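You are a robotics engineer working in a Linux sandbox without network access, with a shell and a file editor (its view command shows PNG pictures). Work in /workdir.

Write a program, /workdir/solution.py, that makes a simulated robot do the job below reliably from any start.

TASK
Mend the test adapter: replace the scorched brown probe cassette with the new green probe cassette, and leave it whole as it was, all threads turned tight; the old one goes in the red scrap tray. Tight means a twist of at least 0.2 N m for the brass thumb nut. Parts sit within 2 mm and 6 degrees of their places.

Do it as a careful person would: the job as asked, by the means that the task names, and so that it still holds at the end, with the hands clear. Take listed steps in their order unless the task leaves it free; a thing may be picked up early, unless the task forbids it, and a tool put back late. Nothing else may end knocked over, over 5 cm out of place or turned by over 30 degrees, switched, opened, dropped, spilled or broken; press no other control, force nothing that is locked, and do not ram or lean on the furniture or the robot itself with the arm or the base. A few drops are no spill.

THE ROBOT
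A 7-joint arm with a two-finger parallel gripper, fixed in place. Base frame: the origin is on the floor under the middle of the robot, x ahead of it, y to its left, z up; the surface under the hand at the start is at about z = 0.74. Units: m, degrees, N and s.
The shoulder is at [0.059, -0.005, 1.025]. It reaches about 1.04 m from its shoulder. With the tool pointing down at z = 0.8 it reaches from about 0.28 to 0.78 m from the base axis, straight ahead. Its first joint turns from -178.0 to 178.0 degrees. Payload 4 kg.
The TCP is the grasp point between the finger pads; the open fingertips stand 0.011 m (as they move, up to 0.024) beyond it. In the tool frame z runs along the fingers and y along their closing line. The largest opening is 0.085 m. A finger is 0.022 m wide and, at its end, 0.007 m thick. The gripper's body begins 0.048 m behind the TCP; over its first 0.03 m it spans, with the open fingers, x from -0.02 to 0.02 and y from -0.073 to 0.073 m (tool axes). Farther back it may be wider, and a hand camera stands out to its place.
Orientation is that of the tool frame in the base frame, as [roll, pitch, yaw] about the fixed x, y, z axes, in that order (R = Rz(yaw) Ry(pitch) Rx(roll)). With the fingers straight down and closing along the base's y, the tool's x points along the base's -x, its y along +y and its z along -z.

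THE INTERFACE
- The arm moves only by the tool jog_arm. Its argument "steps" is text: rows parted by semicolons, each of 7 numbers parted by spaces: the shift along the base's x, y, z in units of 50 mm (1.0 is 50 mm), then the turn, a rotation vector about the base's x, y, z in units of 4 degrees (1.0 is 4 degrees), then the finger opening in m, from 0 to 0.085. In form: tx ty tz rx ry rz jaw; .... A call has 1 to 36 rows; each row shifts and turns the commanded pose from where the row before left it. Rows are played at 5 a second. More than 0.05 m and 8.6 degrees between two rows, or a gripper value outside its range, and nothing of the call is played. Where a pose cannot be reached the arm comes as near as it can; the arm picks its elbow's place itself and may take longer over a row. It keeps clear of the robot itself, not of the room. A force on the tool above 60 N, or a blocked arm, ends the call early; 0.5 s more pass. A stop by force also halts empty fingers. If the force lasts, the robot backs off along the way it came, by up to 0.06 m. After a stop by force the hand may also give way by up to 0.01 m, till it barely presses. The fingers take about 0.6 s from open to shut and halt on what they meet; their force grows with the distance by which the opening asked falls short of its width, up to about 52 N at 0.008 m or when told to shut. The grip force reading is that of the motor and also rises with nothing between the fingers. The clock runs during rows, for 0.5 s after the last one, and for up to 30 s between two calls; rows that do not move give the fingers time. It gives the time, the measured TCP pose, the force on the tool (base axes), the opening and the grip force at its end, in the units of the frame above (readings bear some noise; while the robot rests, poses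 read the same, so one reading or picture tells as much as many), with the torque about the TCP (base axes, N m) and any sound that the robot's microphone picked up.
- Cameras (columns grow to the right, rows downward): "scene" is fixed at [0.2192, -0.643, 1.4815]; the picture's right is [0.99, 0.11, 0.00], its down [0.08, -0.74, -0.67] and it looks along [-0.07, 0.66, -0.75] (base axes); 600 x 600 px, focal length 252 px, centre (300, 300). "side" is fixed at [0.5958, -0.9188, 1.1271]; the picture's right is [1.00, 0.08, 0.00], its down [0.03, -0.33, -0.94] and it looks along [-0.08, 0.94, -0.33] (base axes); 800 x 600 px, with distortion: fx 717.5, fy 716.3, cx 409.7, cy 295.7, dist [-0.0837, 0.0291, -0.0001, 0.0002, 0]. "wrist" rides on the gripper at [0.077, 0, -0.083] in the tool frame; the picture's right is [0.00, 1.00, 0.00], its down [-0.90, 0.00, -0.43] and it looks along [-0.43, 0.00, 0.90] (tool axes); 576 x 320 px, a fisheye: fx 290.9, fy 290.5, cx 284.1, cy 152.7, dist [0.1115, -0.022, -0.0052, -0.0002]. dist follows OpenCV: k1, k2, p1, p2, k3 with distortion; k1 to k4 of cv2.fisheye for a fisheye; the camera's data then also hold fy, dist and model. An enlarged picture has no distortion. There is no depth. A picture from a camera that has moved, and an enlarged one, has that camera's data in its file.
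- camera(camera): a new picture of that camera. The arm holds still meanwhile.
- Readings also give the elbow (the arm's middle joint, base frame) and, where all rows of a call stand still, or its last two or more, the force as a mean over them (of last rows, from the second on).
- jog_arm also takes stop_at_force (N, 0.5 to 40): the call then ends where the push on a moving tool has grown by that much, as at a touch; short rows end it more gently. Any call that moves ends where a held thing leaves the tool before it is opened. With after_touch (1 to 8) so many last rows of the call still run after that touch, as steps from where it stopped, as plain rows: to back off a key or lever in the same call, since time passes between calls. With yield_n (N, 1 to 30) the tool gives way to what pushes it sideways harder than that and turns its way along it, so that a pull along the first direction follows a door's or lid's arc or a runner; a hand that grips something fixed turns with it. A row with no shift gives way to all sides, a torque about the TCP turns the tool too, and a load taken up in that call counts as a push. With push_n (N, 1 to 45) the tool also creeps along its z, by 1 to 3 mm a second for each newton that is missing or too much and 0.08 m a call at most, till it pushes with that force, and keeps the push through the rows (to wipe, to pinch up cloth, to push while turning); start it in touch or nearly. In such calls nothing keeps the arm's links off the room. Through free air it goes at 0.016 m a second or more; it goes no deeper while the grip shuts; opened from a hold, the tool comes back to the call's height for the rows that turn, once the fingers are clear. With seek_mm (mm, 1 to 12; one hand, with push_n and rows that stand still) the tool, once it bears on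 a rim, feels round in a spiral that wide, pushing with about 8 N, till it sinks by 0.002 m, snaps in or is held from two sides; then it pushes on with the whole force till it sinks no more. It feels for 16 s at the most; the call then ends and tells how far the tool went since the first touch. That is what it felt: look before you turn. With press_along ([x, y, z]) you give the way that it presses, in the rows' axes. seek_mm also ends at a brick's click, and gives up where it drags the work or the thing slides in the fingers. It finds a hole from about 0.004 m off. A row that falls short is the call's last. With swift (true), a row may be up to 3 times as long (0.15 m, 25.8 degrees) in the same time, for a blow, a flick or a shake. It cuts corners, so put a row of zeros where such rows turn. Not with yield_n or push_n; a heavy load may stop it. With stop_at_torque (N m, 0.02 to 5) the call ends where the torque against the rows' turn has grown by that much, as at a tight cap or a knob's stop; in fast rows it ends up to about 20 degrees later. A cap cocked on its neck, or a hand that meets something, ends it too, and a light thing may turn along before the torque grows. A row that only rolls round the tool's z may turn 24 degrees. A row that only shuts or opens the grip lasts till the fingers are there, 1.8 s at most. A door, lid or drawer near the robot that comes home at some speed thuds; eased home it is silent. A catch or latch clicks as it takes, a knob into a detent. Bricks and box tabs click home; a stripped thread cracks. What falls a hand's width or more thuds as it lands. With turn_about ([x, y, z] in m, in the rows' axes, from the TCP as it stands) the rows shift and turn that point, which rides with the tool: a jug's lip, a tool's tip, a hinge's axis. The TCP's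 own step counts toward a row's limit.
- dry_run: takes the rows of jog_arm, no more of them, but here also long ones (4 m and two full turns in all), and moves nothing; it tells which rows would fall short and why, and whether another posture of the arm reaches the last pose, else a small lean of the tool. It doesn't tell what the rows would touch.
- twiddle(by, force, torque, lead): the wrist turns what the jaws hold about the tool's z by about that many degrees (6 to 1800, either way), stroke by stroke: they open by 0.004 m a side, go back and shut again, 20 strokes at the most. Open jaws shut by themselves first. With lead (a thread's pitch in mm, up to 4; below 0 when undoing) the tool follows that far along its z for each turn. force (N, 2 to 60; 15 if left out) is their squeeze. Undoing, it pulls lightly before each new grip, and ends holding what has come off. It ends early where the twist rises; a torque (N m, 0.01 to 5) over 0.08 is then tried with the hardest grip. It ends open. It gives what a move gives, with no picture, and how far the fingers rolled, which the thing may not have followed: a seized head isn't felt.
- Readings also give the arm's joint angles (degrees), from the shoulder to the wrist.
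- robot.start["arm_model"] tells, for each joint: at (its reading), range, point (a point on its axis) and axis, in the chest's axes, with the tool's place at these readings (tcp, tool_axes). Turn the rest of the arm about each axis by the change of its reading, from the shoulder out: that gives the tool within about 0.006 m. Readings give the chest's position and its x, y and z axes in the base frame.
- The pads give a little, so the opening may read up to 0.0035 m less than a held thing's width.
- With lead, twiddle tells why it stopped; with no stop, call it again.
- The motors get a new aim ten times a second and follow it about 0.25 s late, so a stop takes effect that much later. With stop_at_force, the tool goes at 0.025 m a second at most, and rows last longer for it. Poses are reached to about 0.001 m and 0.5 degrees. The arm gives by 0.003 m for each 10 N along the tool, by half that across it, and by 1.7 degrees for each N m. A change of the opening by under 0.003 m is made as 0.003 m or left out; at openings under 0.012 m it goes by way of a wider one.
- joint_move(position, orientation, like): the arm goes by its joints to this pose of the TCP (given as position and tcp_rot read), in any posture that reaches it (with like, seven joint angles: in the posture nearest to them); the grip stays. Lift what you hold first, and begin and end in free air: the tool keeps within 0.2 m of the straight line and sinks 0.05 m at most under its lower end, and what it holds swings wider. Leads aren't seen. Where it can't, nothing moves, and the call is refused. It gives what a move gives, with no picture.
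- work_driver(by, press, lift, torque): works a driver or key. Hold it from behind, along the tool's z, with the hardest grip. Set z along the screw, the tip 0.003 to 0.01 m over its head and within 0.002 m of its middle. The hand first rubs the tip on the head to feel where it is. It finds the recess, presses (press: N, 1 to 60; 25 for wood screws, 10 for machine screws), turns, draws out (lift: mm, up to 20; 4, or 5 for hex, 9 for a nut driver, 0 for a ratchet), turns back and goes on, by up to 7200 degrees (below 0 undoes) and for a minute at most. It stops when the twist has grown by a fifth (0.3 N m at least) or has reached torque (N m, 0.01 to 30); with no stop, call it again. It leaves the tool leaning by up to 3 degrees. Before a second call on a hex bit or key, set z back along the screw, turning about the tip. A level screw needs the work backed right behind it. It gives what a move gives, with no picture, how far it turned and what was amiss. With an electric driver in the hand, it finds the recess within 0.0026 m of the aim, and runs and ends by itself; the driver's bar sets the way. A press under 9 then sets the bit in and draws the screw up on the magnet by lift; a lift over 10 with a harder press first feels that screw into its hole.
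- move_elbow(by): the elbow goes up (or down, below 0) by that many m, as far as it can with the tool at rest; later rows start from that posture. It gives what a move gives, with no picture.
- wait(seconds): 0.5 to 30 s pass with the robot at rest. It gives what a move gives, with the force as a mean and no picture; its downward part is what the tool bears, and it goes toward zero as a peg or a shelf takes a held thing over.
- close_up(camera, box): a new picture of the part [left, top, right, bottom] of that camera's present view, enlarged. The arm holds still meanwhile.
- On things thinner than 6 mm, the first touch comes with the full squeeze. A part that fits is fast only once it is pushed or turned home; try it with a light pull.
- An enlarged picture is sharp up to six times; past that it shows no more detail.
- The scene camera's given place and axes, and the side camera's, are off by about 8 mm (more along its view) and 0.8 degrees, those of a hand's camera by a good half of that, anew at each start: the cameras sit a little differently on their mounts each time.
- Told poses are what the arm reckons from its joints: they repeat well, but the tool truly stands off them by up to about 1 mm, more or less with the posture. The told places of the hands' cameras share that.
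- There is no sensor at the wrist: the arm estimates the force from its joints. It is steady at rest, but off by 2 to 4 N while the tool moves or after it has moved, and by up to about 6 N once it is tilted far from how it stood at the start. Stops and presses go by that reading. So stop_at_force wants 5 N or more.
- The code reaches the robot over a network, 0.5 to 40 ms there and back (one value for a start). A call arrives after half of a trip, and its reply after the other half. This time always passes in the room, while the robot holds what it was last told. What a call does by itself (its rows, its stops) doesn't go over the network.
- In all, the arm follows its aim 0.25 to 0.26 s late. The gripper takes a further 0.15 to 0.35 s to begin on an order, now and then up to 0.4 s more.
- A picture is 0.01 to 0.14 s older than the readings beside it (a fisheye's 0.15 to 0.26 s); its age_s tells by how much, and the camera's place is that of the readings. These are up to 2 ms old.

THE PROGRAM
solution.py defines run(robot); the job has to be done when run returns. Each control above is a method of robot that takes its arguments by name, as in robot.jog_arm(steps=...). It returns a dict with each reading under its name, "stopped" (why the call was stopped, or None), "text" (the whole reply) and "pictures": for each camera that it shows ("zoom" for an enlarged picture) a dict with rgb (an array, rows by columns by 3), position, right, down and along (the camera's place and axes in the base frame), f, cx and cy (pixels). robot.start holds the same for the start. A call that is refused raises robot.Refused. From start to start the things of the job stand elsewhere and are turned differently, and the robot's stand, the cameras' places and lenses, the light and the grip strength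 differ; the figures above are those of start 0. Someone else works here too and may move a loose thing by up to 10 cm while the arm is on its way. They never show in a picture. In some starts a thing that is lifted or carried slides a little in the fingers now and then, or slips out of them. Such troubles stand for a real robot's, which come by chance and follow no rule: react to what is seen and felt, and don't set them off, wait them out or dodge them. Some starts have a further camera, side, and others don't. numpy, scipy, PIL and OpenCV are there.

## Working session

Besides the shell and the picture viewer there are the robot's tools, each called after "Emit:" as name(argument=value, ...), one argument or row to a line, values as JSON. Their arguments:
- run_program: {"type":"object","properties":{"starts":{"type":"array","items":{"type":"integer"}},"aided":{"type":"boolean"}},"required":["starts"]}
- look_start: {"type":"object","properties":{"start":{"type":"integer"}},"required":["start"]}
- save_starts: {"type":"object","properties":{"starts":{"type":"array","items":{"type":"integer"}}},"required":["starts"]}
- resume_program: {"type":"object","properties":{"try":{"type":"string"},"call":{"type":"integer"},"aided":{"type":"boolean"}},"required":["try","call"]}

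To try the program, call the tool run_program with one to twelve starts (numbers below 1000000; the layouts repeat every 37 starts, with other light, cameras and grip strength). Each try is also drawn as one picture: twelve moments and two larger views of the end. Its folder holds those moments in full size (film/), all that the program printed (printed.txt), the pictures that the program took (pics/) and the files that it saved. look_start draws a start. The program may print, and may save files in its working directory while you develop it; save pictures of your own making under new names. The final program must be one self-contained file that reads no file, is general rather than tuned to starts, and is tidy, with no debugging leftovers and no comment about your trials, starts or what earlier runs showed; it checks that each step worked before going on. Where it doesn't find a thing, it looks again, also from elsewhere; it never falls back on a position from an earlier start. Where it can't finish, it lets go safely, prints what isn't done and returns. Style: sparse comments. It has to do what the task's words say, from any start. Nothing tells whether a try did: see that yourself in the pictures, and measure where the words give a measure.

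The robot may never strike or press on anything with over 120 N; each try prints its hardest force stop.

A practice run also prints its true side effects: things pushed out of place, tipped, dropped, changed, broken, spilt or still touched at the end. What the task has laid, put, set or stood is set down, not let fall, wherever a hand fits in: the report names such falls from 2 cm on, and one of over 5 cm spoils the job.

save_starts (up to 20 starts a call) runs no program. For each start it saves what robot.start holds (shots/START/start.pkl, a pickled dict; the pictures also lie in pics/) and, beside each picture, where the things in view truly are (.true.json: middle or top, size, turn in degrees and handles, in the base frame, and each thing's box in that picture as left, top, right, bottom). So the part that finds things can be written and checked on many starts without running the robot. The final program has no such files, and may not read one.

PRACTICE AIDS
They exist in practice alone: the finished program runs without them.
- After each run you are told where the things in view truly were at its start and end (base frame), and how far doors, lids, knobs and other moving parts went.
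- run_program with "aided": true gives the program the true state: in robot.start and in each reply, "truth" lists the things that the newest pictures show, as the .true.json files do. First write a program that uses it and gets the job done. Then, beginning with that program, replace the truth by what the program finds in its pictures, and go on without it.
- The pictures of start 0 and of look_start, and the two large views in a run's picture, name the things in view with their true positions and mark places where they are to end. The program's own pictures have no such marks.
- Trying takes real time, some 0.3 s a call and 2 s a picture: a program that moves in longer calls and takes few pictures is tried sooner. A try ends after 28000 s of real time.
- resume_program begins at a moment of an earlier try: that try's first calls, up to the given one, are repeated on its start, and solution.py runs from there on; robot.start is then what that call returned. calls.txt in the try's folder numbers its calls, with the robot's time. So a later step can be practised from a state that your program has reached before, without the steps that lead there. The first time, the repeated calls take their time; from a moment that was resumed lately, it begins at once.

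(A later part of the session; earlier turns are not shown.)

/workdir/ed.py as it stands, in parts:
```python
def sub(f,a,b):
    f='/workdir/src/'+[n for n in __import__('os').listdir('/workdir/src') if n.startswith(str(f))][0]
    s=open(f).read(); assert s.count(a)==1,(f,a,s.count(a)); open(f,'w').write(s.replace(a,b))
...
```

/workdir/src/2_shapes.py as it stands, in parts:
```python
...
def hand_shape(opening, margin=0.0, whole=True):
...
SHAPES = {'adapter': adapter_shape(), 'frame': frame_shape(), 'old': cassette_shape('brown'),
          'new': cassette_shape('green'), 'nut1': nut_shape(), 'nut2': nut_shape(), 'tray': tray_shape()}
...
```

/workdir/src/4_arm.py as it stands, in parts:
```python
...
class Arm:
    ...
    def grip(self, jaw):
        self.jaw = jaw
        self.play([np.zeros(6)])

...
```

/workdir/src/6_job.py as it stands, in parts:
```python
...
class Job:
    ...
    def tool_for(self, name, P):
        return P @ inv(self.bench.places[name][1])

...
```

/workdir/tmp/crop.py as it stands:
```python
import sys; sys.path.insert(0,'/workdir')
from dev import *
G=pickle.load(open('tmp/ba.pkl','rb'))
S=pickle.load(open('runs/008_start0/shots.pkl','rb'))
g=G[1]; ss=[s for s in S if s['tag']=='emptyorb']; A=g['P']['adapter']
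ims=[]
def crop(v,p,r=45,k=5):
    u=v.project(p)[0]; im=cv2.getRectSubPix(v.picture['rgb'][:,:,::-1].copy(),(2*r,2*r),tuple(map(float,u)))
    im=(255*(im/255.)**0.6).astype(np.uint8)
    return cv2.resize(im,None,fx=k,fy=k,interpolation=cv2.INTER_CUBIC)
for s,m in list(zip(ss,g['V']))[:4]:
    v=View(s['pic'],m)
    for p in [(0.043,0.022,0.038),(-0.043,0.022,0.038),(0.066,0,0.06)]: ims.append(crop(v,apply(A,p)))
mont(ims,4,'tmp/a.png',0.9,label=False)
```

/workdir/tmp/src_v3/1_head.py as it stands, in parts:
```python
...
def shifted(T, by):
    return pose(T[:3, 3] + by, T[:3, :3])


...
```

```bash
cd /workdir && cat src/5_bench.py
```

```text
# ---------------------------------------------------------------- the bench

LEVELS, TALL = TABLE + np.arange(0, 0.08, 0.01), TABLE + 0.29

# The ways in which a thing may slide between the pads: a turn about the closing line, and shifts along x and z.
SLIPS = list(product((0, 7, -7, 15, -15, 25, -25), (0, 0.004, -0.004), (0, 0.004, -0.004, 0.008, 0.012)))


class Bench:
    """What is known of the things, and the looking that tells it.

    Each thing's place is kept relative to what bears it: the table, the adapter, the tray or the hand.
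    """

    def __init__(self, arm):
        self.arm, self.mount, self.lost = arm, np.zeros(6), set()
        self.places = {name: ('adapter', SEATS[name]) for name in ('old', 'frame', *NUTS)}
        cells = grid(arm.shoulder, 1.1, 0.01, TABLE)
        self.cells, self.radii = cells, arm.bearing(cells)[0]
        self.bare, self.low, self.top, self.open = np.zeros((4, *self.radii.shape), bool)
        self.depth = np.zeros(self.radii.shape)
        self.chosen, self.shunned, self.surveyed = [], np.zeros((0, 4, 4)), False

    def where(self, name):
        if name in ('table', 'hand'):
            return self.arm.T if name == 'hand' else np.eye(4)
        bearer, T = self.places[name]
        return self.where(bearer) @ T

    def put(self, name, T, bearer='table'):
        self.places[name] = (bearer, inv(self.where(bearer)) @ T)
        self.lost.discard(name)
        self.arm.load = apply(self.places[name][1], SHAPES[name].hull) if bearer == 'hand' else self.arm.load
        if not self.on('hand'):
            self.arm.load = np.zeros((0, 3))

    def lose(self, name):
        self.put(name, self.where(name) if name in self.places else self.arm.T)
        self.lost.add(name)

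    def on(self, bearer):
        return [name for name, place in self.places.items() if place[0] == bearer]

    def known(self):
        placed = {'table', 'hand', *self.places} - self.lost
        return [name for name, (bearer, _) in self.places.items() if name in placed and bearer in placed]

    def others(self, *names):
        return [(SHAPES[name], self.where(name)) for name in self.known() if name not in names]

    def rise_of(self, name):
        """How far a part on the adapter stands over its seat."""
        return self.places[name][1][2, 3] - SEATS[name][2, 3]

    # The map of the table

    def cell(self, points):
        index = np.round((points[..., :2] - self.cells[0, 0, :2]) / 0.01).astype(int)
        return tuple(np.clip(index, 0, len(self.cells) - 1).T)

    def footprints(self, margin):
        points, near = self.cells.reshape(-1, 3), np.zeros(self.bare.size, bool)
        for shape, T in self.others(*self.on('hand')):
            near |= shape.distance(flat(at(T[:3, 3], TABLE), yaw_of(T)), points) < margin
        return near.reshape(self.bare.shape)

    def chart(self, *views):
        """Notes where the table is bare. Its open part takes in the things, but not the leaflet nor what is unseen."""
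        distance = ndimage.distance_transform_edt
        for view in views:
            seen = view.sees(self.cells.reshape(-1, 3), self.others()).reshape(self.bare.shape)
            seen = ndimage.binary_erosion(seen, np.ones((3, 3)))
            self.bare[seen] = view.shows('table', self.cells[seen])
            self.low |= ndimage.binary_opening(self.bare)
        self.low |= self.footprints(0.02)
        labels = ndimage.label(self.low)[0]
        off = distance(~self.low | (np.bincount(labels.ravel())[labels] < 200))
        self.top, self.open = (distance(off <= gap) > gap for gap in (10, 3 if self.surveyed else 10))
        free = self.open | (self.radii < 0.45)
        self.depth = 0.01 * distance(~free)
        self.arm.fence = self.arm.bearing(self.cells[distance(free) < 11])

    def trespass(self, T):
        """How deep the hand gets into what is not open, at T or on its way out to there."""
        hull = apply(T, np.r_[HAND_HULL, self.arm.load])
        way = np.outer(np.arange(0, 0.25, 0.05), heading(self.arm.bearing(T[:3, 3])[1]))
        return self.depth[self.cell(hull[hull[:, 2] < TALL, None] - way)].max(initial=0)

    # Choosing a pose for the hand

    def choose(self, options, allowed=lambda T, *rest: True):
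        """The best of the options (cost, tool pose, ...) that is within reach and allowed, less its cost."""
        arm, ranked = self.arm, []
        for cost, T, *rest in options:
            _, azimuth, _, roll, *lean = arm.polar(T)
            if abs(roll) > 150 or not (arm.reaches(T) and arm.reaches(shifted(arm.over(T), 0.01 * Z))):
                continue
            depth = self.trespass(T)
            cost += (roll / 120) ** 2 + np.hypot(*lean) / 10 + max(0, azimuth - MAST) / 2 + 80 * depth
            cost += 2 * np.exp(-(((self.shunned - T) * (3, 3, 3, 40)) ** 2).sum((1, 2))).sum()
            if depth < 0.075:
                ranked.append((cost, len(ranked), T, *rest))
        for _, _, *option in sorted(ranked):
            if allowed(*option):
                self.chosen.append(option[0])
                return option
        raise NoWay('no way to reach it')

    def shun(self):
        """Makes the poses that led to a trouble less likely to be chosen again."""
        self.shunned, self.chosen = np.array([*self.shunned, *self.chosen[-4:]]).reshape(-1, 4, 4), []

    # Pictures

    def look(self, wide=False):
        robot, arm = self.arm.robot, self.arm
        if wide:
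            picture = robot.camera(camera='wrist')['pictures']['wrist']
        else:
            picture = robot.close_up(camera='wrist', box=[124, 0, 444, 320])['pictures']['zoom']
        view = View(picture, self.mount, (hand_shape(arm.opening, 0.0015, False), arm.T))
        if wide:
            self.chart(view)
        return view

    def view_of(self, p, rolls, distance, wide=False):
        """A picture with the fingers aimed at a point, at the first of the rolls that has a clear sight of it."""
        radius, azimuth = self.arm.bearing(p)
        around, others = p + 0.01 * np.r_[np.eye(3), -np.eye(3)[:2]], self.others()

        def options():
            for (i, roll), lean in product(enumerate(rolls), range(0, 50, 5)):
                T = backed(self.arm.posed(radius, azimuth, p[2], roll, 0, -lean), distance)
                T = backed(T, min(0, self.arm.headroom(T)) / T[2, 2])
                hidden = sum(shape.hides(P, apply(T, WRIST_EYE), around).mean() for shape, P in others)
                yield 0.7 * i + 5 * hidden * bool(self.lost), T

        self.arm.travel(self.choose(options())[0], OPEN)
        return self.look(wide)

    def overview(self, azimuths, lean=35):
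        arm, views = self.arm, []
        for azimuth in azimuths:
            T = arm.posed(0.45, min(arm.ahead + azimuth, MAST), TABLE + 0.33, 0, 0, -lean)
            arm.travel(swung(T, max(0, arm.ahead + azimuth - MAST) / 2 * Z, T[:3, 3]), OPEN)
            views.append(self.look(wide=True))
        return views

    # Measuring things near where they should be

    def track(self, name, view, least=0.55):
        """Measures a thing anew; tells whether the view shows it about where it was."""
        if name == 'adapter':
            parts = [part for part in self.on('adapter') if part not in NUTS]
            shape, others = assembly_shape(parts), self.others(name, *parts)
        else:
            shape, others = SHAPES[name], self.others(name)
        T, bearer = self.where(name), self.places[name][0]
        if bearer == 'adapter':
            seat = self.where('adapter') @ SEATS[name]
            guesses = [shifted(seat, k * 0.002 * Z) for k in range(5) if name in NUTS]
            score, T = best_fit([view], shape, [T, *guesses], others, AXIAL, enough=0.75)
        else:
            guesses = [T, *(slide(view, shape, T, others, reach) for reach in (0.002, 0.005, 0.012, 0.025))]
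            slack, judge = LEVEL if abs(T[2, 2]) > 0.999 else STILL, likeness if name in NUTS else agreement
            score, T = best_fit([view], shape, guesses, others, slack, judge=judge)
        if score >= least:
            self.put(name, T, bearer)
        return score >= least

    def confirm(self, name, view, least=0.5):
        """Measures a thing and what bears it; one that does not show counts as lost."""
        for thing in (self.places[name][0], name):
            if thing in SHAPES and not self.track(thing, view, least):
                self.lose(thing)
                raise Trouble(f'the {LABELS[thing]} is not where it should be')

    def feel(self, view):
        """Measures how the held thing sits between the pads; tells by how much it has shifted there."""
        name, = self.on('hand')
        T, tool = self.where(name), self.arm.T[:3, :3]
        pads, y = apply(self.arm.T, (fingertip(self.arm.opening) - 0.006) * Z), tool[:, 1]
        closing = np.round(y @ T[:3, :3])
        skew = unit(np.cross(T[:3, :3] @ closing, y)) * between(unit(T[:3, :3] @ closing), y)
        shares = np.linspace(1, 0, 1 + int(np.linalg.norm(skew) / 2))
        guesses = [shifted(swung(swung(T, share * skew, pads), angle * y, pads), tool @ (x, 0, z))
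                   for angle, x, z in SLIPS for share in shares]
        slack = np.r_[np.where(closing, 0.0005, 0.0025), np.where(closing, 0.5 if name in NUTS else 4, 0.3)]
        score, held = best_fit([view], SHAPES[name], guesses, self.others(name), slack, enough=0.88)
        if score < 0.4:
            raise Trouble(f'the {LABELS[name]} does not show in the fingers')
        self.put(name, held, 'hand')
        return apart(held, T)

    def locate(self, name):
        if name in self.lost or not self.track(name, self.view_of(self.where(name)[:3, 3], (0, -40, 40), 0.12)):
            self.search(name)

    # Searching

    def twins(self, name):
        return [self.where(other) for other in self.known() if {name, other} == set(NUTS)]

    def sightings(self, name, views, middle, extent, levels=LEVELS):
        """Rough poses on the open table at which the views may show the thing."""
        for view, twin in product(views, self.twins(name)):
            view.blank(SHAPES[name], twin)
        if name == 'adapter' and 'frame' in self.on('adapter'):
            found = [at_height(T, TABLE) for T in patches(views, SHAPES['frame'], middle, extent, [TABLE + FRAME_SEAT])]
        else:
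            found = patches(views, SHAPES[name], middle, extent, [TABLE] if name in ('adapter', 'tray') else levels)
        ground = (self.top if name in ('adapter', 'new', 'tray') else self.open) & (self.radii < 0.95)
        return [T for T in found if ground[self.cell(T[:3, 3])]]

    def search(self, name):
        """Looks for a thing round its last place, then all over the table."""
        self.lose(name)
        last = at(self.where(name)[:3, 3], TABLE + 0.02)
        middle = self.arm.posed(0.55, self.arm.ahead, TABLE)[:3, 3]
        for scan, about, extent in (
                (lambda: [self.view_of(last, (roll, 0), 0.2, True) for roll in (-50, 50)], last, 0.25),
                (lambda: self.overview((-30, 0, 30)), middle, 0.5),
                (lambda: self.overview((60, 20, -20, -60), 25), middle, 0.7)):
            if any(self.recognise(name, T) for T in self.sightings(name, scan(), about, extent)[:3]):
                return
        raise Trouble(f'the {LABELS[name]} is not to be seen')

    def recognise(self, name, rough):
        """Looks at a sighting from two sides, and works out how the thing lies there."""
        shape, others = assembly_shape(self.on(name)) if name == 'adapter' else SHAPES[name], self.others(name)
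        middle, distance = apply(rough, shape.middle), 0.06 + 0.5 * shape.size[0]
        try:
            views = [self.view_of(middle, (-55, -95, -15), distance)]
            views.append(self.view_of(middle, self.arm.polar(self.arm.T)[3] + (110, 75, 150), distance))
        except NoWay:
            return False
        score = 0
        for T in self.sightings(name, views, middle, distance)[:1]:
            if name in SEATS:
                score, T = find_pose(views, name, T, others)
            else:
                score, T = best_fit(views, shape, [T], others, FREE, 0.012)
        if score < 0.55 or any(apart(T, twin) < 0.012 for twin in self.twins(name)):
            return False
        if between(T[:3, 2] * np.sign(T[2, 2]), Z) < (8 if name in NUTS else 2):
            R = axes(unit(at(T[:3, 1], 0)), np.sign(T[2, 2]) * Z)
            on_table = abs(shape.lowest(T) - TABLE) < 0.004 and self.bearer_of(name, T) == 'table'
            T = shape.resting(R, apply(T, shape.middle), TABLE) if on_table else pose(T[:3, 3], R)
            T = fit(views[-1], shape, T, others, LEVEL)
        elif name in NUTS:
            T = pose(T[:3, 3], axes(unit(np.cross(Z, T[:3, 2])), T[:3, 2]))
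        if T[:3, 0] @ self.where(name)[:3, 0] < 0:
            T = T @ flat((0, 0, 0), 180)
        self.put(name, T, self.bearer_of(name, T))
        return True

    def bearer_of(self, name, T):
        if name in SEATS and 'adapter' in self.known():
            seat = self.where('adapter') @ SEATS[name]
            square = name in NUTS or abs(wrap(yaw_of(T) - yaw_of(seat), 180)) < 3
            down = T[2, 3] - seat[2, 3] < 0.002 + THREAD * (name in NUTS)
            if aside(T, seat) < 0.002 and tilt_of(T) < (8 if name in NUTS else 3) and square and down:
                return 'adapter'
        if name in SEATS and 'tray' in self.known():
            if (np.abs(apply(inv(self.where('tray')) @ T, SHAPES[name].hull)) < (0.075, 0.055, 0.045)).all():
                return 'tray'
        return 'table'

    def survey(self):
        """Finds the table and the things on it, and measures the wrist camera's mount on the adapter."""
        arm = self.arm
        for name in ('adapter', 'new', 'tray'):
            self.lose(name)
        self.chart(*map(View, arm.robot.start['pictures'].values()))
        near = self.cells[self.low & (self.radii < 0.7)]
        arm.ahead = float(min(np.median(arm.bearing(near if len(near) else arm.T[:3, 3])[1]), MAST - 15))
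        arm.rise()
        arm.home()
        middle = arm.posed(0.55, arm.ahead, TABLE)[:3, 3]
        for azimuths, lean in (((0, -30, 30), 35), ((60, 20, -20, -60), 25)):
            views = self.overview(azimuths, lean)
            if any(self.calibrate(T) for T in self.sightings('adapter', views, middle, 0.6)[:2]):
                break
        else:
            raise Trouble('the test adapter is not to be seen')
        for view in views:
            view.mount = self.mount
        for name in ('new', 'tray'):
            for T in self.sightings(name, views, middle, 0.6, [TABLE])[:1]:
                self.put(name, T)
        self.surveyed = True
        self.chart()

    def calibrate(self, rough):
        parts = self.on('adapter')
        shape = assembly_shape(parts)
        top = apply(rough, NUT_SEAT * Z)
        along = 0.06 * rough[:3, 0]
        views, seeming, self.mount = [], [], np.zeros(6)
        for offset, rolls, distance in ((0, (0,), 0.13), (along, (-70, -100), 0.09), (-along, (70, 100), 0.09),
                                        (0, (40,), 0.2)):
            view = self.view_of(top + offset, rolls, distance)
            guesses = [at_height(T, TABLE + dz) for dz in (0, 0.006, -0.006, 0.012, -0.012)
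                       for T in patches([view], SHAPES['frame'], top, 0.1, [TABLE + FRAME_SEAT + dz])[:1]]
            score, T = best_fit([view], shape, seeming[:1] + guesses, [], FREE, 0.015, 0.75)
            if score > 0.5:
                views.append(view)
                seeming.append(T if T[:3, 0] @ rough[:3, 0] > 0 else T @ flat((0, 0, 0), 180))
        if len(views) < 3:
            return False
        mount, T = find_mount(views, shape, seeming, flat(at(seeming[0][:3, 3], TABLE), yaw_of(seeming[0])))
        if min(agreement(view, shape, T, []) for view in views) < 0.6:
            return False
        self.mount = mount
        self.put('adapter', T)
        return True
```

```bash
cd /workdir && cat src/6_job.py
```

```text
# ---------------------------------------------------------------- the job

TRIES = 15


class Job:
    def __init__(self, robot):
        self.arm = Arm(robot)
        self.bench = Bench(self.arm)
        self.grip, self.tight, self.dragged, self.checked = None, set(), np.zeros(3), False

    # Picking up

    def has_room(self, T, opening, *but):
        """Whether the hand is clear at T, and on its way down to it."""
        hand = hand_shape(opening)
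        near = [(shape, P) for shape, P in self.bench.others(*but) if aside(T, P) < 0.35]
        return hand.lowest(T) > TABLE + 0.0015 and all(
            hand.gap(P, *thing) > 0.0008 for P in (T, backed(T, 0.012), backed(T), shifted(backed(T), 0.025 * Z))
            for thing in near)

    def grasps(self, name, grips):
        P, on_stud = self.bench.where(name), name in NUTS and self.seated(name)
        for grip in grips:
            site, width = P @ grip.site, grip.width
            tips = list(product((-0.011, 0.011), (-width / 2 - 0.007, width / 2 + 0.007), (fingertip(width),)))
            rolls = [roll for roll in (0, 5, -5, 9, -9, 13, -13)
                     if abs(np.radians(roll)) * width <= 0.55 * SHAPES[name].size[2] * (name not in NUTS)]
            pitches = (0,) if on_stud else range(-50, 51, 5) if abs(site[2, 1]) < 0.85 else ()
            for k, pitch, roll in product((-1, 1), pitches, rolls):
                R = axes(k * site[:3, 1], -Z) @ turn(pitch * Y) @ turn(roll * X)
                T = backed(pose(site[:3, 3], R), fingertip(width) - grip.bite)
                askew = between(R[:, 2], site[:3, 2])
                if askew < 60:
                    T = shifted(T, site[:3, 2] * min(0, grip.limit - apply(inv(site) @ T, tips)[:, 2].max()))
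                T = shifted(T, Z * max(0, TABLE + 0.002 - apply(T, tips)[:, 2].min()))
                cost = askew / 5 + abs(roll) / 3 + 30 * np.linalg.norm(grip.site[:3, 3]) + 3 * abs(grip.site[2, 1])
                for higher, spare in product((0, 0.003), (0.022, 0.010)) if R[2, 2] < -0.55 else ():
                    yield cost + 700 * higher - 100 * spare, shifted(T, higher * Z), width + spare, grip

    def approach(self, name):
        """Brings the open fingers round a thing."""
        arm, bench, shape = self.arm, self.bench, SHAPES[name]

        def allowed(T, opening, grip):
            return self.has_room(T, opening) and self.has_room(T, grip.width, name)

        try:
            T, opening, self.grip = bench.choose(self.grasps(name, shape.grips), allowed)
        except NoWay:
            T, opening, self.grip = bench.choose(self.grasps(name, shape.spare_grips), allowed)
        relative = inv(bench.where(name)) @ T
        arm.travel(backed(T), opening)
        bench.confirm(name, bench.look())
        if not arm.descend(bench.where(name) @ relative):
            bench.lose(name)
            raise Trouble(f'the fingers do not get round the {LABELS[name]}')
        arm.settle()

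    def shut_on(self, name):
        arm, bench = self.arm, self.bench
        before = bench.where(name)
        if not bench.track(name, bench.look(), 0.3) or aside(before, bench.where(name)) > 0.003:
            bench.lose(name)
            raise Trouble(f'the {LABELS[name]} is not between the fingers')
        arm.grip(0)
        if abs(arm.opening - self.grip.width) > 0.004:
            bench.lose(name)
            raise Trouble(f'the fingers missed the {LABELS[name]}')

    def lift(self, name, P):
        """Lifts the gripped thing from P, gently. If it does not come, lets go of it and tells so."""
        arm, bench = self.arm, self.bench
        aim, y, place = arm.aim, arm.T[:3, 1], bench.places[name]
        P = shifted(P, y * (y @ (arm.T - P @ self.grip.site)[:3, 3]))
        if name in NUTS and abs(y @ P[:3, 2]) < 0.7:
            P = pose(P[:3, 3], axes(y, P[:3, 2]))
        bench.put(name, P, 'hand')
        if arm.creep(shifted(aim, 0.028 * Z), 0.003):
            arm.rise()
            bench.feel(bench.look())
            return True
        arm.creep(aim)
        arm.grip(self.grip.width + 0.02)
        bench.put(name, bench.where(place[0]) @ place[1], place[0])
        return False

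    def take(self, name):
        if name in NUTS and self.seated(name):
            return self.unscrew(name)
        try:
            self.approach(name)
        except NoWay:
            if not self.seated(name):
                self.dislodge(name)
            raise
        self.shut_on(name)
        if not self.lift(name, self.bench.where(name)):
            self.bench.lose(name)
            raise Trouble(f'the {LABELS[name]} is stuck')

    def pushes(self, name, length):
        """Poses of the shut fingers behind a thing, each with a way along which it would come to lie better."""
        arm, bench, shape = self.arm, self.bench, SHAPES[name]
        P, backs = bench.where(name), np.arange(0, 0.12, 0.002)
        middle, hull = apply(P, shape.middle), apply(P, shape.hull)
        top = hull[:, 2].max()

        def gap(shift, *but):
            return min(shape.gap(shifted(P, shift), *other) for other in bench.others(name, *but))

        for way in map(heading, range(0, 360, 15)):
            gaps = [gap(k * length * way, *NUTS) for k in (0, 0.3, 0.6, 1)]
            if min(gaps[1:]) < min(gaps[0] - 0.002, 0.003) or not bench.open[bench.cell(middle + 0.13 * way)]:
                continue
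            cost = 20 * max(0, arm.bearing(middle + length * way)[0] - 0.65) - 100 * min(gap(length * way), 0.03)
            cost += 10 * (way @ P[:3, 2]) * (name in ('old', 'new'))
            for z in top - np.array([0.007, 0.005, 0.011, 0.016]):
                line = at(hull[hull[:, 2] > z].mean(0), z) - np.outer(backs, way)
                off = np.min([shape.distance(P, line + up * Z) for up in (0, top - z)], axis=0)
                start, touch = (np.flatnonzero(off < d).max(initial=0) + 1 for d in (0.015, 0.005))
                for roll, lean in product(range(-90, 91, 30), range(0, 46, 15)) if start - touch < 8 else ():
                    T = backed(arm.posed(*arm.bearing(line[start]), z, roll, 0, -lean), fingertip(0))
                    yield cost + 100 * abs(top - z - 0.007) + 30 * backs[start], T, way

    def dislodge(self, name):
        """Pushes a thing that cannot be gripped as it lies off what it leans on, or over onto its foot."""
        arm, bench, length = self.arm, self.bench, 0.055

        def allowed(T, way):
            sweep = [shifted(T, k * length * way) for k in (0.3, 0.6, 1)]
            return self.has_room(T, 0) and all(arm.reaches(P) and self.has_room(P, 0, name) for P in sweep)

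        T, way = bench.choose(self.pushes(name, length), allowed)
        arm.travel(backed(T), 0)
        bench.lose(name)
        if arm.descend(T):
            arm.creep(shifted(T, length * way), 0.003)
            arm.creep(shifted(arm.aim, -0.005 * way))
        arm.rise()

    # Setting down

    def tool_for(self, name, P):
        return P @ inv(self.bench.places[name][1])

    def can_let_go(self, T, *_):
        return self.has_room(T, self.grip.width + 0.012, *self.bench.on('hand'))

    def sight(self, goal, wide=False):
        """Measures the held thing and its goal in one picture."""
        view = self.bench.look(wide)
        self.bench.feel(view)
        self.bench.confirm(goal, view)

    def lower(self, T):
        """Lowers the held thing till it bears; tells how far over T that was."""
        return np.inf if self.arm.creep(shifted(T, -0.009 * Z), 0.002, 7) else self.arm.T[2, 3] - T[2, 3]

    def release(self, name, P, bearer):
        """Lets go of a thing that is to lie at P, backs off, and sees that it does."""
        arm, bench = self.arm, self.bench
        arm.grip(self.grip.width + 0.012)
        bench.put(name, P, bearer)
        arm.rise()
        arm.grip(OPEN)
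        bench.confirm(name, bench.look())

    def free_spots(self, name):
        """Bare places on the table with room round them for a thing, the best first, with their costs."""
        bench, cells = self.bench, self.bench.cells.reshape(-1, 3)
        bare = bench.bare & bench.open & ~bench.footprints(0.008)
        room = 0.01 * ndimage.distance_transform_edt(bare).ravel() - SHAPES[name].size[0] / 2
        cost = (np.linalg.norm(cells - at(self.arm.T[:3, 3], TABLE), axis=1) + 5 * np.maximum(0, 0.075 - room)
                + 3 * np.maximum(0, np.abs(bench.radii.ravel() - 0.52) - 0.08) + 10 * (room < 0.025))
        for _ in range(25):
            i = cost.argmin()
            if cost[i] < 10:
                yield 10 * cost[i], cells[i]
                cost[np.linalg.norm(cells - cells[i], axis=1) < 0.04] = 10

    def park(self, name):
        """Sets the held thing on a free place of the table, as near upright as the grip allows."""
        arm, bench, shape = self.arm, self.bench, SHAPES[name]

        hand = hand_shape(self.grip.width + 0.012)
        tilts = [0 * X, 180 * X, 90 * Y, -90 * Y] + [k * X for k in (30, -30, 45, -45, 58, -58) if name not in NUTS]

        def options():
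            for (cost, spot), tilt in product(self.free_spots(name), tilts):
                for yaw in (90, -90) if tilt[1] else range(0, 360, 15):
                    R = turn((arm.bearing(spot)[1] + yaw) * Z) @ turn(tilt)
                    if self.tool_for(name, pose(R=R))[2, 2] > -0.5:
                        break
                    P = shape.resting(R, spot, TABLE)
                    lack = max(0, TABLE + 0.002 - hand.lowest(self.tool_for(name, P)))
                    if lack < 0.01:
                        yield cost + np.linalg.norm(tilt) / 5 + 500 * lack, self.tool_for(name, shifted(P, lack * Z)), P

        for _ in range(6):
            T, P = bench.choose(options(), self.can_let_go)
            arm.travel(T)
            slid = bench.feel(bench.look(wide=True)) > 0.003
            around = np.linalg.norm(bench.cells - at(P[:3, 3], TABLE), axis=2) < shape.size[0] / 2 + 0.025
            if not slid and bench.bare[around].all():
                if arm.descend(shifted(T, 0.012 * Z)) and self.lower(T) < 0.008:
                    return self.release(name, P, 'table')
                bench.bare[around] = False
        raise Trouble('there is no free place on the table')

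    def seat(self, name):
        arm, bench = self.arm, self.bench
        seat = shifted(SEATS[name], THREAD * Z * (name in NUTS))
        entry = (DECK + 0.008 if name == 'new' else STUD_TIP) + 0.004 - seat[2, 3]
        turns = [(0, a) for a in range(0, 360, 15)] if name in NUTS else [(0, 0), (3 * (name == 'frame'), 180)]

        def tool(seat):
            return self.tool_for(name, bench.where('adapter') @ seat)

        seats = [(cost, seat @ flat((0, 0, 0), angle)) for cost, angle in turns]
        _, seat = bench.choose([(cost, tool(seat), seat) for cost, seat in seats],
                               lambda T, _: T[2, 2] < -0.97 and self.can_let_go(T))
        arm.travel(tool(seat))
        self.sight('adapter')
        for _ in range(4):
            arm.creep(shifted(tool(seat), entry * Z))
            self.sight('adapter')
            arm.creep(shifted(tool(seat), entry * Z))
            arm.settle()
            if self.lower(tool(seat)) < 0.002:
                return self.release(name, bench.where('adapter') @ seat @ inv(pose(R=seat[:3, :3])), 'adapter')
        raise Trouble(f'the {LABELS[name]} does not go into its seat')

    def scrap(self):
        arm, bench, shape = self.arm, self.bench, SHAPES['old']

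        def options():
            tray = bench.where('tray')
            tangent = heading(arm.bearing(tray[:3, 3])[1] + 90)
            for along, yaw, lean in product((0, 0.015, -0.015), (0, 180), range(0, 21, 2)):
                R = turn(yaw_of(tray) * Z + yaw * Z)
                P = shape.resting(turn(-lean * tangent) @ R, apply(tray, along * X), TABLE + 0.004)
                yield 20 * abs(along) + lean / 5, self.tool_for('old', P), pose(at(P[:3, 3], TABLE + 0.004), R)

        def plan():
            return bench.choose(options(), self.can_let_go)

        bench.locate('tray')
        self.take('old')
        arm.travel(plan()[0])
        self.sight('tray', wide=True)
        T, P = plan()
        if not arm.descend(shifted(T, 0.012 * Z)) or self.lower(T) > 0.006:
            bench.lose('tray')
            raise Trouble('the brown cassette does not go into the tray')
        self.release('old', P, 'tray')

    # The nuts

    def unscrew(self, name):
        arm, bench = self.arm, self.bench
        self.tight.discard(name)
        for rounds in range(8):
            self.approach(name)
            left = THREAD - bench.rise_of(name)
            if left < 0.0005 + 0.0004 * max(0, rounds - 2):
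                self.shut_on(name)
                if self.lift(name, bench.where(name)):
                    return
            grip = inv(arm.T) @ bench.where(name)
            if 'still held' in arm.twiddle(-360 * (max(left, 0) / PITCH + 0.75), 1.0):
                arm.grip(0)
                if self.lift(name, arm.T @ grip):
                    return
            self.leave(name)
        raise Trouble('the thumb nut does not come off')

    def leave(self, name):
        """Backs off a nut that has been turned, taking its new height from the hand's."""
        arm, bench = self.arm, self.bench
        site, width, bite, _ = self.grip
        height = arm.T[2, 3] - (site[2, 3] - bite + fingertip(width)) - TABLE - NUT_SEAT
        bench.put(name, bench.where('adapter') @ shifted(SEATS[name], np.clip(height, 0, THREAD) * Z), 'adapter')
        arm.grip(width + 0.022)
        arm.rise()

    def tighten(self, name):
        """Turns the nut till it has taken the torque twice running and is seen to be down on the frame."""
        firm = 0
        for _ in range(8):
            self.approach(name)
            if firm and self.bench.rise_of(name) > 0.002:
                break
            firm = firm + 1 if 'rose to the torque' in self.arm.twiddle(1800, TIGHT) else 0
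            self.leave(name)
            if firm == 2:
                return self.tight.add(name)
        self.unscrew(name)
        raise Trouble('the thumb nut does not run down')

    # Sliding the adapter, where a nut stands too far out for the hand to be upright over it

    def within_reach(self, adapter):
        studs = [self.arm.bearing(apply(adapter, k * STUD_X * X)) for k in (-1, 1)]
        return all(self.arm.reaches(self.arm.posed(radius + 0.012, azimuth, CLEAR + 0.025)) for radius, azimuth in studs)

    def way_is_free(self, way):
        bench = self.bench
        others = bench.others('adapter', *bench.on('adapter'))
        return all(SHAPES['adapter'].gap(shifted(bench.where('adapter'), k * way), shape, P) > 0.008
                   for k in (0.5, 1) for shape, P in others)

    def drag(self, way):
        arm, bench = self.arm, self.bench
        self.approach('frame')
        self.shut_on('frame')
        adapter, start = bench.where('adapter'), arm.T
        try:
            arm.go(shifted(arm.aim, way + 0.005 * unit(way)), 0.003)
            arm.go(arm.T, 0.003)
        finally:
            moved = at(arm.T[:3, 3] - start[:3, 3], 0)
            bench.put('adapter', shifted(adapter, moved))
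            self.dragged += moved
        arm.grip(OPEN)
        bench.locate('adapter')

    def draw_near(self):
        adapter = self.bench.where('adapter')
        azimuth = self.arm.bearing(adapter[:3, 3])[1]
        for length, angle in product(np.arange(0.015, 0.16, 0.005), (0, 20, -20, 40, -40, 60, -60)):
            way = -length * heading(azimuth + angle)
            if self.within_reach(shifted(adapter, way - 0.005 * unit(way))) and self.way_is_free(way):
                return self.drag(way)
        raise Trouble('the test adapter cannot be brought within reach')

    def push_back(self):
        if not self.way_is_free(-self.dragged):
            raise Trouble('something stands where the test adapter stood')
        self.drag(-self.dragged)

    # The order of the work

    def seated(self, name):
        return name in self.bench.on('adapter')

    def laid_aside(self, name):
        P = self.bench.where(name)
        return name in self.bench.on('table') and P[2, 3] < TABLE + (0.02 if name in NUTS else 0.003)

    def take_off(self, name):
        self.take(name)
        self.park(name)

    def put_on(self, name):
        """Seats a part; one that came into the hand askew is set down straighter, to be taken anew."""
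        self.take(name)
        try:
            self.seat(name)
        except NoWay:
            self.park(name)

    def check(self):
        bench = self.bench
        for name in ('old', *NUTS):
            bench.confirm(name, bench.view_of(bench.where(name)[:3, 3], (0, -40, 40), 0.07))
        self.tight = {name for name in self.tight if bench.rise_of(name) < 0.002}
        self.checked = len(self.tight) == 2

    def to_do(self):
        """The steps that are still open, in their order."""
        bench = self.bench
        if not bench.surveyed:
            yield 'find the things and mend the adapter', bench.survey
            return
        for name in sorted(bench.lost):
            yield f'find the {LABELS[name]}', partial(bench.search, name)
        if self.seated('frame') and len(self.tight) < 2 and not self.within_reach(bench.where('adapter')):
            yield 'bring the adapter within reach', self.draw_near
        for which, name in zip(('first', 'second'), NUTS):
            if not (self.seated('new') and self.seated('frame') or self.laid_aside(name)):
                yield f'take off the {which} nut', partial(self.take_off, name)
        if not (self.seated('new') or self.laid_aside('frame')):
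            yield 'take off the frame', partial(self.take_off, 'frame')
        if 'old' not in bench.on('tray'):
            yield 'put the brown cassette in the tray', self.scrap
        for name in ('new', 'frame'):
            if not self.seated(name):
                yield f'put the {LABELS[name]} in place', partial(self.put_on, name)
        for which, name in zip(('first', 'second'), NUTS):
            if not self.seated(name):
                yield f'put on the {which} nut', partial(self.put_on, name)
            if name not in self.tight:
                yield f'tighten the {which} nut', partial(self.tighten, name)
        if np.linalg.norm(self.dragged) > 0.015:
            yield 'slide the adapter back', self.push_back
        if not self.checked:
            yield 'check the work', self.check

    def free_hand(self):
        """Sets down whatever is still held, and lifts the hand clear."""
        arm, bench = self.arm, self.bench
        arm.read(arm.robot.wait(seconds=0.5))
        for name in bench.on('hand'):
            if arm.opening > 0.005:
                return self.park(name)
            bench.lose(name)
        arm.grip(min(OPEN, arm.opening + 0.012))
        arm.rise()

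    def let_go(self):
        """The last resort: lowers what is held onto whatever lies beneath."""
        arm = self.arm
        for name in self.bench.on('hand'):
            arm.creep(at_height(arm.aim, TABLE), 0.003)
            arm.grip(min(OPEN, arm.opening + 0.012))
            self.bench.lose(name)
        arm.rise()

    def attempt(self, action):
        try:
            action()
            return True
        except (Trouble, self.arm.robot.Refused) as trouble:
            print(f'Trouble: {trouble}.')
            self.bench.shun()
            return False

    def work(self):
        tries = Counter()
        for text, action in iter(lambda: next(self.to_do(), None), None):
            tries[text] += 1
            if tries[text] > TRIES:
                break
            if not self.attempt(action):
                any(self.attempt(way_out) for way_out in (self.free_hand, self.free_hand, self.let_go))
        self.attempt(partial(self.arm.travel, self.arm.posed(0.42, self.arm.ahead, TABLE + 0.28), OPEN))
        left = [text for text, _ in self.to_do()]
        print('Not done: ' + '; '.join(left) + '.' if left else 'Done.')


def run(robot):
    Job(robot).work()
```

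```bash
cd /workdir && cat tail.py && cat ev.py && cat ed.py && ls runs | tail -30
```

```text
# ======== development logging ========
import time as _time, pickle as _pickle, traceback as _tb
_LOG = open('log.txt', 'w')
_depth = [0]
_TRUTH = {}
_SHOTS = []
_NAMES = {'grey test adapter': 'adapter', 'green probe cassette': 'new', 'blue clamping frame': 'frame',
          'scorched brown probe cassette': 'old', 'red scrap tray': 'tray', 'brass thumb nut': 'nut'}
def _log(*a): print('  ' * _depth[0] + ' '.join(str(x) for x in a), file=_LOG, flush=True)
def _f(x):
    if isinstance(x, np.ndarray) and x.shape == (4, 4):
        return '<%.4f %.4f %.4f y%.1f t%.1f>' % (*x[:3, 3], yaw_of(x), tilt_of(x) if x[2, 2] > 0 else tilt_of(x) - 180 - 0 * 1)
    if isinstance(x, np.ndarray): return str(np.round(x, 4).tolist()) if x.size < 8 else 'arr'
    if isinstance(x, (list, tuple)): return '[' + ' '.join(_f(y) for y in x[:6]) + ']'
    if isinstance(x, float): return '%.4g' % x
    if isinstance(x, View): return 'v%s' % getattr(x, 'n', '')
    if isinstance(x, (str, int, bool, type(None), np.bool_)): return str(x)
    return '.'
def _wrap(cls, name, enter=True):
    f = getattr(cls, name)
    def g(self, *a, **k):
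        t = _time.time()
        if enter: _log('>', name, *map(_f, a))
        _depth[0] += 1
        try:
            r = f(self, *a, **k)
        except Exception as e:
            _depth[0] -= 1; _log('!', name, repr(e)); raise
        _depth[0] -= 1
        if r is not None or not enter: _log('<', name, *(() if enter else map(_f, a)), '=', _f(r), '(%.1fs)' % (_time.time() - t))
        return r
    setattr(cls, name, g)
for _n in 'dislodge approach shut_on lift take lower release park seat scrap unscrew tighten drag take_off put_on check free_hand let_go'.split(): _wrap(Job, _n)
for _n in 'search recognise survey calibrate'.split(): _wrap(Bench, _n)
for _n in 'choose sightings feel'.split(): _wrap(Bench, _n, False)

_bf = best_fit
def best_fit(views, shape, guesses, others, slack, *a, **k):
    t = _time.time(); r = _bf(views, shape, guesses, others, slack, *a, **k)
    d = '' if r[1] is None else np.round((r[1][:3, 3] - guesses[0][:3, 3]) * 1e3, 1).tolist()
    _log('fit', _f(views), shape.colour, 'n', len(guesses), 'score %.2f' % r[0], _f(r[1]), 'd', d, '(%.1fs)' % (_time.time() - t))
    _SHOTS.append(('fit', [v.n for v in views], shape, guesses, others, slack, tuple(x for x in a if not callable(x)), {q: v for q, v in k.items() if not callable(v)}, r))
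    return r
_fm = find_mount
def find_mount(views, shape, *a):
    r = _fm(views, shape, *a); _log('mount', _f(r), [round(agreement(v, shape, r[1], []), 2) for v in views]); return r
_look = Bench.look
_VIEWS = []
def _look2(self, wide=False):
    v = _look(self, wide); v.n = len(_VIEWS)
    _VIEWS.append(dict(pic={**v.picture, 'rgb': cv2.imencode('.png', v.picture['rgb'])[1]}, mount=self.mount, w=self.arm.opening, T=self.arm.T, things={n: self.where(n) for n in self.known()}, truth=dict(_TRUTH)))
    return v
Bench.look = _look2
class _Proxy:
    def __init__(s, robot): s.r = robot; s.start = robot.start; s.Refused = robot.Refused
    def __getattr__(s, name):
        def call(**k):
            r = getattr(s.r, name)(**k)
            known = {'stopped', 'text', 'time', 'position', 'tcp_rot', 'force', 'torque', 'gripper_width', 'finger_force', 'joint angles', 'elbow', 'chest position', 'chest axes', 'truth', 'pictures', "joints allow a turn about the tool's z of", 'mean force'}
            extra = {q: v for q, v in r.items() if q not in known and not q.startswith('stopped in')}
            kk = {q: (v.count(';') + 1 if q == 'steps' else v) for q, v in k.items() if q not in ('camera', 'box')}
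            if 'position' in r: _log('.', name, *[_f(v) for v in kk.values()], 't', r['time'], r['position'], r['tcp_rot'], 'F', r['force'], 'w', r['gripper_width'], 'J3', r['joint angles'][2], 'J7', r['joint angles'][6], (r['stopped'] or '').replace('the force on the tool changed by as much as was asked', 'TOUCH').split('; the commanded')[0], extra or '')
            else: _log('.', name, 'v%d' % len(_VIEWS))
            T = {}
            for t in r.get('truth', []):
                if t['name'] in _NAMES and 'centre' in t: T.setdefault(_NAMES[t['name']], []).append((t['centre'], t['yaw'], t.get('tilt')))
            for n, v in T.items():
                if _TRUTH.get(n) != v: _log('    TRUTH', n, v)
            _TRUTH.update(T)
            return r
        return call
def _plain(s): return {k: v for k, v in s.__dict__.items() if 'grips' not in k}
_run = run
def run(robot):
    t = _time.time()
    try: _run(_Proxy(robot))
    except Exception:
        _log(_tb.format_exc()); print(_tb.format_exc()[-700:])
    print('real %.0f s, %d views' % (_time.time() - t, len(_VIEWS)))
    try:
        _pickle.dump((_VIEWS, [(s[0], s[1], _plain(s[2]), s[3], [(_plain(o), P) for o, P in s[4]], *s[5:]) for s in _SHOTS]), open('shots.pkl', 'wb'))
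    except Exception as e: print('no dump', repr(e)[:80])
"""compact event log: python3 ev.py run [from_line [to_line]]"""
import sys,re,glob
run=sys.argv[1]
d=sorted(glob.glob(f'/workdir/runs/*_start{run}'))[-1] if run.isdigit() else f'/workdir/runs/{run}'
L=open(d+'/log.txt').read().split('\n')
a=int(sys.argv[2]) if len(sys.argv)>2 else 0; b=int(sys.argv[3]) if len(sys.argv)>3 else len(L)
truth={}; lastfit=''; lastex=None; cur=None
for i,l in enumerate(L):
    s=l.strip().replace('np.float64','')
    out=None
    if s.startswith('TRUTH'): truth[s.split()[1]]=s.split(None,2)[2]
    elif s.startswith('fit'): lastfit=re.sub(r' \(\d+\.\ds\)| n \d+','',s)
    elif s.startswith('DROP'): out=s[:10]
    elif s.startswith('> recognise'): cur=s.split()[2]
    elif s.startswith('< recognise'): out=f"rec {cur} {s.split()[3]} {lastfit[4:].split(' d ')[0]} TRUTH {truth.get(cur[:3] if cur.startswith('nut') else cur)}"
    elif s.startswith('!'):
        ex=s.split(None,2)[2]
        if (ex,i-1)!=lastex and 'purpose' not in ex: out=s[:80]+('  | '+lastfit[4:] if 'where it should' in ex or 'between' in ex or 'show in' in ex else '')
        lastex=(ex,i)
    elif re.match(r'> (take_off|put_on|scrap|dislodge|park|check|drag|tighten|let_go)',s): out=s
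    elif s.startswith('> release'): out=s
    elif 'out of reach' in s: out='OOR '+s.split('arm can')[1][:110]
    elif s.startswith('Traceback') or 'Error' in s: out=s
    if out and a<=i<=b: print(i,out[:200])
def sub(f,a,b):
    f='/workdir/src/'+[n for n in __import__('os').listdir('/workdir/src') if n.startswith(str(f))][0]
    s=open(f).read(); assert s.count(a)==1,(f,a,s.count(a)); open(f,'w').write(s.replace(a,b))
def span(f,a,z,b):
    """replace from the start of a up to (not including) z"""
    f='/workdir/src/'+[n for n in __import__('os').listdir('/workdir/src') if n.startswith(str(f))][0]
    s=open(f).read(); assert s.count(a)==1,(f,a,s.count(a)); i=s.index(a); j=s.index(z,i) if z else len(s); open(f,'w').write(s[:i]+b+s[j:])
018_start16
018_start17
018_start18
018_start19
018_start20
018_start21
018_start22
018_start26
018_start27
018_start28
019_start10
019_start15
019_start29
019_start3
019_start30
019_start31
019_start33
019_start34
019_start35
019_start7
020_start12
020_start23
020_start24
020_start29
020_start30
020_start34
020_start35
020_start36
020_start4
020_start7
```

```bash
cd /workdir && python3 - <<'E'
from ed import *
sub(6, """        arm, bench, shape = self.arm, self.bench, SHAPES[name]

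        hand = hand_shape(self.grip.width + 0.012)
""", """        arm, bench, shape = self.arm, self.bench, SHAPES[name]
        hand = hand_shape(self.grip.width + 0.012)
""")
sub(6, "            if arm.opening > 0.005:\n", "            if arm.opening > 0.005 and not arm.jaw:\n")
sub(6, """                    if lack < 0.01:
                        yield cost + np.linalg.norm(tilt) / 5 + 500 * lack, self.tool_for(name, shifted(P, lack * Z)), P
""", """                    if lack < 0.01:
                        T = self.tool_for(name, shifted(P, lack * Z))
                        yield cost + np.linalg.norm(tilt) / 5 + 500 * lack, T, P
""")
E
awk 'length>120{print FILENAME": "FNR": "length}' src/*.py; cat crop.py | head -40; python3 ev.py 020_start29 | tail -30 | cut -c1-190
```

```text
src/6_job.py: 307: 121
"""python3 crop.py half_m cols run:view[:n] ...  crops round the last fit of each view; -view = no overlay"""
import sys
from ld import *
half=float(sys.argv[1]); ims=[]; cache={}
for a in sys.argv[3:]:
    run,v,*k=a.split(':'); run=sorted(glob.glob(f'runs/*_start{run}'))[-1][5:] if run.isdigit() else run
    R=cache.get(run) or cache.setdefault(run,Run(run)); i=abs(int(v)); view=R.view(i)
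    f=[f for f in R.fits(i) if f['r'][1] is not None][int(k[0]) if k else -1]
    c=apply(f['r'][1],f['shape'].size[2]/2*Z); uv=view.project(c)[0]; r=int(view.focal[0]*half/np.linalg.norm(c-view.eye))
    s=150/r; M=np.array([[s,0,150-s*uv[0]],[0,s,150-s*uv[1]]])
    im=cv2.warpAffine(view.picture['rgb'][:,:,::-1].copy(),M,(300,300),flags=cv2.INTER_CUBIC)
    if not v.startswith('-'):
        e=Edges(view,f['shape'],f['r'][1],f['others'],2)
        if e.count:
            o,w=e.match(2)
            for p,oo,ww in zip(e.uv,o,w): cv2.circle(im,tuple(np.round((M@np.r_[p,1])*16).astype(int)),24,(0,255,0) if abs(oo)<1.3 and ww>0.2 else (0,0,255),-1,cv2.LINE_AA,4)
    cv2.putText(im,f"{a} {f['r'][0]:.2f}",(4,18),0,0.55,(255,0,255),2); ims.append(im)
mont(ims,int(sys.argv[2]),'tmp/a.png',1,label=False)
1632 rec nut1 False [v82 v83] brass score -0.68 <0.6038 0.6005 0.7933 y-25.5 t69.0> TRUTH [([0.637, 0.319, 0.754], 15.0, 45), ([0.504, 0.382, 0.812], -53.0, 0)]
1646 rec nut1 False [v82 v83] brass score -0.68 <0.6038 0.6005 0.7933 y-25.5 t69.0> TRUTH [([0.637, 0.319, 0.754], 15.0, 45), ([0.504, 0.382, 0.812], -53.0, 0)]
1662 rec nut1 False [v82 v83] brass score -0.68 <0.6038 0.6005 0.7933 y-25.5 t69.0> TRUTH [([0.637, 0.319, 0.754], 15.0, 45), ([0.504, 0.382, 0.812], -53.0, 0)]
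1684 rec nut1 False [v82 v83] brass score -0.68 <0.6038 0.6005 0.7933 y-25.5 t69.0> TRUTH [([0.637, 0.319, 0.754], 15.0, 45), ([0.504, 0.382, 0.812], -53.0, 0)]
1698 rec nut1 False [v82 v83] brass score -0.68 <0.6038 0.6005 0.7933 y-25.5 t69.0> TRUTH [([0.637, 0.319, 0.754], 15.0, 45), ([0.504, 0.382, 0.812], -53.0, 0)]
1713 rec nut1 False [v82 v83] brass score -0.68 <0.6038 0.6005 0.7933 y-25.5 t69.0> TRUTH [([0.637, 0.319, 0.754], 15.0, 45), ([0.504, 0.382, 0.812], -53.0, 0)]
1742 rec nut1 False [v82 v83] brass score -0.68 <0.6038 0.6005 0.7933 y-25.5 t69.0> TRUTH [([0.637, 0.319, 0.754], 15.0, 45), ([0.504, 0.382, 0.812], -53.0, 0)]
1754 rec nut1 False [v82 v83] brass score -0.68 <0.6038 0.6005 0.7933 y-25.5 t69.0> TRUTH [([0.637, 0.319, 0.754], 15.0, 45), ([0.504, 0.382, 0.812], -53.0, 0)]
1767 rec nut1 False [v82 v83] brass score -0.68 <0.6038 0.6005 0.7933 y-25.5 t69.0> TRUTH [([0.637, 0.319, 0.754], 15.0, 45), ([0.504, 0.382, 0.812], -53.0, 0)]
1768 ! search Trouble('the thumb nut is not to be seen')
1793 rec nut1 False [v82 v83] brass score -0.68 <0.6038 0.6005 0.7933 y-25.5 t69.0> TRUTH [([0.637, 0.319, 0.754], 15.0, 45), ([0.504, 0.382, 0.812], -53.0, 0)]
1808 rec nut1 False [v82 v83] brass score -0.68 <0.6038 0.6005 0.7933 y-25.5 t69.0> TRUTH [([0.637, 0.319, 0.754], 15.0, 45), ([0.504, 0.382, 0.812], -53.0, 0)]
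1822 rec nut1 False [v288 v289] brass score -0.57 <0.6299 0.5800 0.7968 y-27.8 t72.7> TRUTH [([0.637, 0.319, 0.754], 15.0, 45), ([0.504, 0.382, 0.812], -53.0, 0)]
1846 rec nut1 False [v288 v289] brass score -0.57 <0.6299 0.5800 0.7968 y-27.8 t72.7> TRUTH [([0.637, 0.319, 0.754], 15.0, 45), ([0.504, 0.382, 0.812], -53.0, 0)]
1862 rec nut1 False [v288 v289] brass score -0.57 <0.6299 0.5800 0.7968 y-27.8 t72.7> TRUTH [([0.637, 0.319, 0.754], 15.0, 45), ([0.504, 0.382, 0.812], -53.0, 0)]
1879 rec nut1 False [v288 v289] brass score -0.57 <0.6299 0.5800 0.7968 y-27.8 t72.7> TRUTH [([0.637, 0.319, 0.754], 15.0, 45), ([0.504, 0.382, 0.812], -53.0, 0)]
1910 rec nut1 False [v288 v289] brass score -0.57 <0.6299 0.5800 0.7968 y-27.8 t72.7> TRUTH [([0.637, 0.319, 0.754], 15.0, 45), ([0.504, 0.382, 0.812], -53.0, 0)]
1925 rec nut1 False [v288 v289] brass score -0.57 <0.6299 0.5800 0.7968 y-27.8 t72.7> TRUTH [([0.637, 0.319, 0.754], 15.0, 45), ([0.504, 0.382, 0.812], -53.0, 0)]
1939 rec nut1 False [v288 v289] brass score -0.57 <0.6299 0.5800 0.7968 y-27.8 t72.7> TRUTH [([0.637, 0.319, 0.754], 15.0, 45), ([0.504, 0.382, 0.812], -53.0, 0)]
1940 ! search Trouble('the thumb nut is not to be seen')
1968 rec nut1 False [v288 v289] brass score -0.57 <0.6299 0.5800 0.7968 y-27.8 t72.7> TRUTH [([0.637, 0.319, 0.754], 15.0, 45), ([0.504, 0.382, 0.812], -53.0, 0)]
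1983 rec nut1 False [v288 v289] brass score -0.57 <0.6299 0.5800 0.7968 y-27.8 t72.7> TRUTH [([0.637, 0.319, 0.754], 15.0, 45), ([0.504, 0.382, 0.812], -53.0, 0)]
1996 rec nut1 False [v288 v289] brass score -0.57 <0.6299 0.5800 0.7968 y-27.8 t72.7> TRUTH [([0.637, 0.319, 0.754], 15.0, 45), ([0.504, 0.382, 0.812], -53.0, 0)]
2018 rec nut1 False [v288 v289] brass score -0.57 <0.6299 0.5800 0.7968 y-27.8 t72.7> TRUTH [([0.637, 0.319, 0.754], 15.0, 45), ([0.504, 0.382, 0.812], -53.0, 0)]
2034 rec nut1 False [v288 v289] brass score -0.57 <0.6299 0.5800 0.7968 y-27.8 t72.7> TRUTH [([0.637, 0.319, 0.754], 15.0, 45), ([0.504, 0.382, 0.812], -53.0, 0)]
2049 rec nut1 False [v324 v325] brass score -0.08 <0.6004 0.6076 0.7821 y-110.8 t-44.9> TRUTH [([0.637, 0.319, 0.754], 15.0, 45), ([0.504, 0.382, 0.812], -53.0, 0)]
2079 rec nut1 False [v324 v325] brass score -0.08 <0.6004 0.6076 0.7821 y-110.8 t-44.9> TRUTH [([0.637, 0.319, 0.754], 15.0, 45), ([0.504, 0.382, 0.812], -53.0, 0)]
2091 rec nut1 False [v324 v325] brass score -0.08 <0.6004 0.6076 0.7821 y-110.8 t-44.9> TRUTH [([0.637, 0.319, 0.754], 15.0, 45), ([0.504, 0.382, 0.812], -53.0, 0)]
2104 rec nut1 False [v324 v325] brass score -0.08 <0.6004 0.6076 0.7821 y-110.8 t-44.9> TRUTH [([0.637, 0.319, 0.754], 15.0, 45), ([0.504, 0.382, 0.812], -53.0, 0)]
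2105 ! search Trouble('the thumb nut is not to be seen')
```

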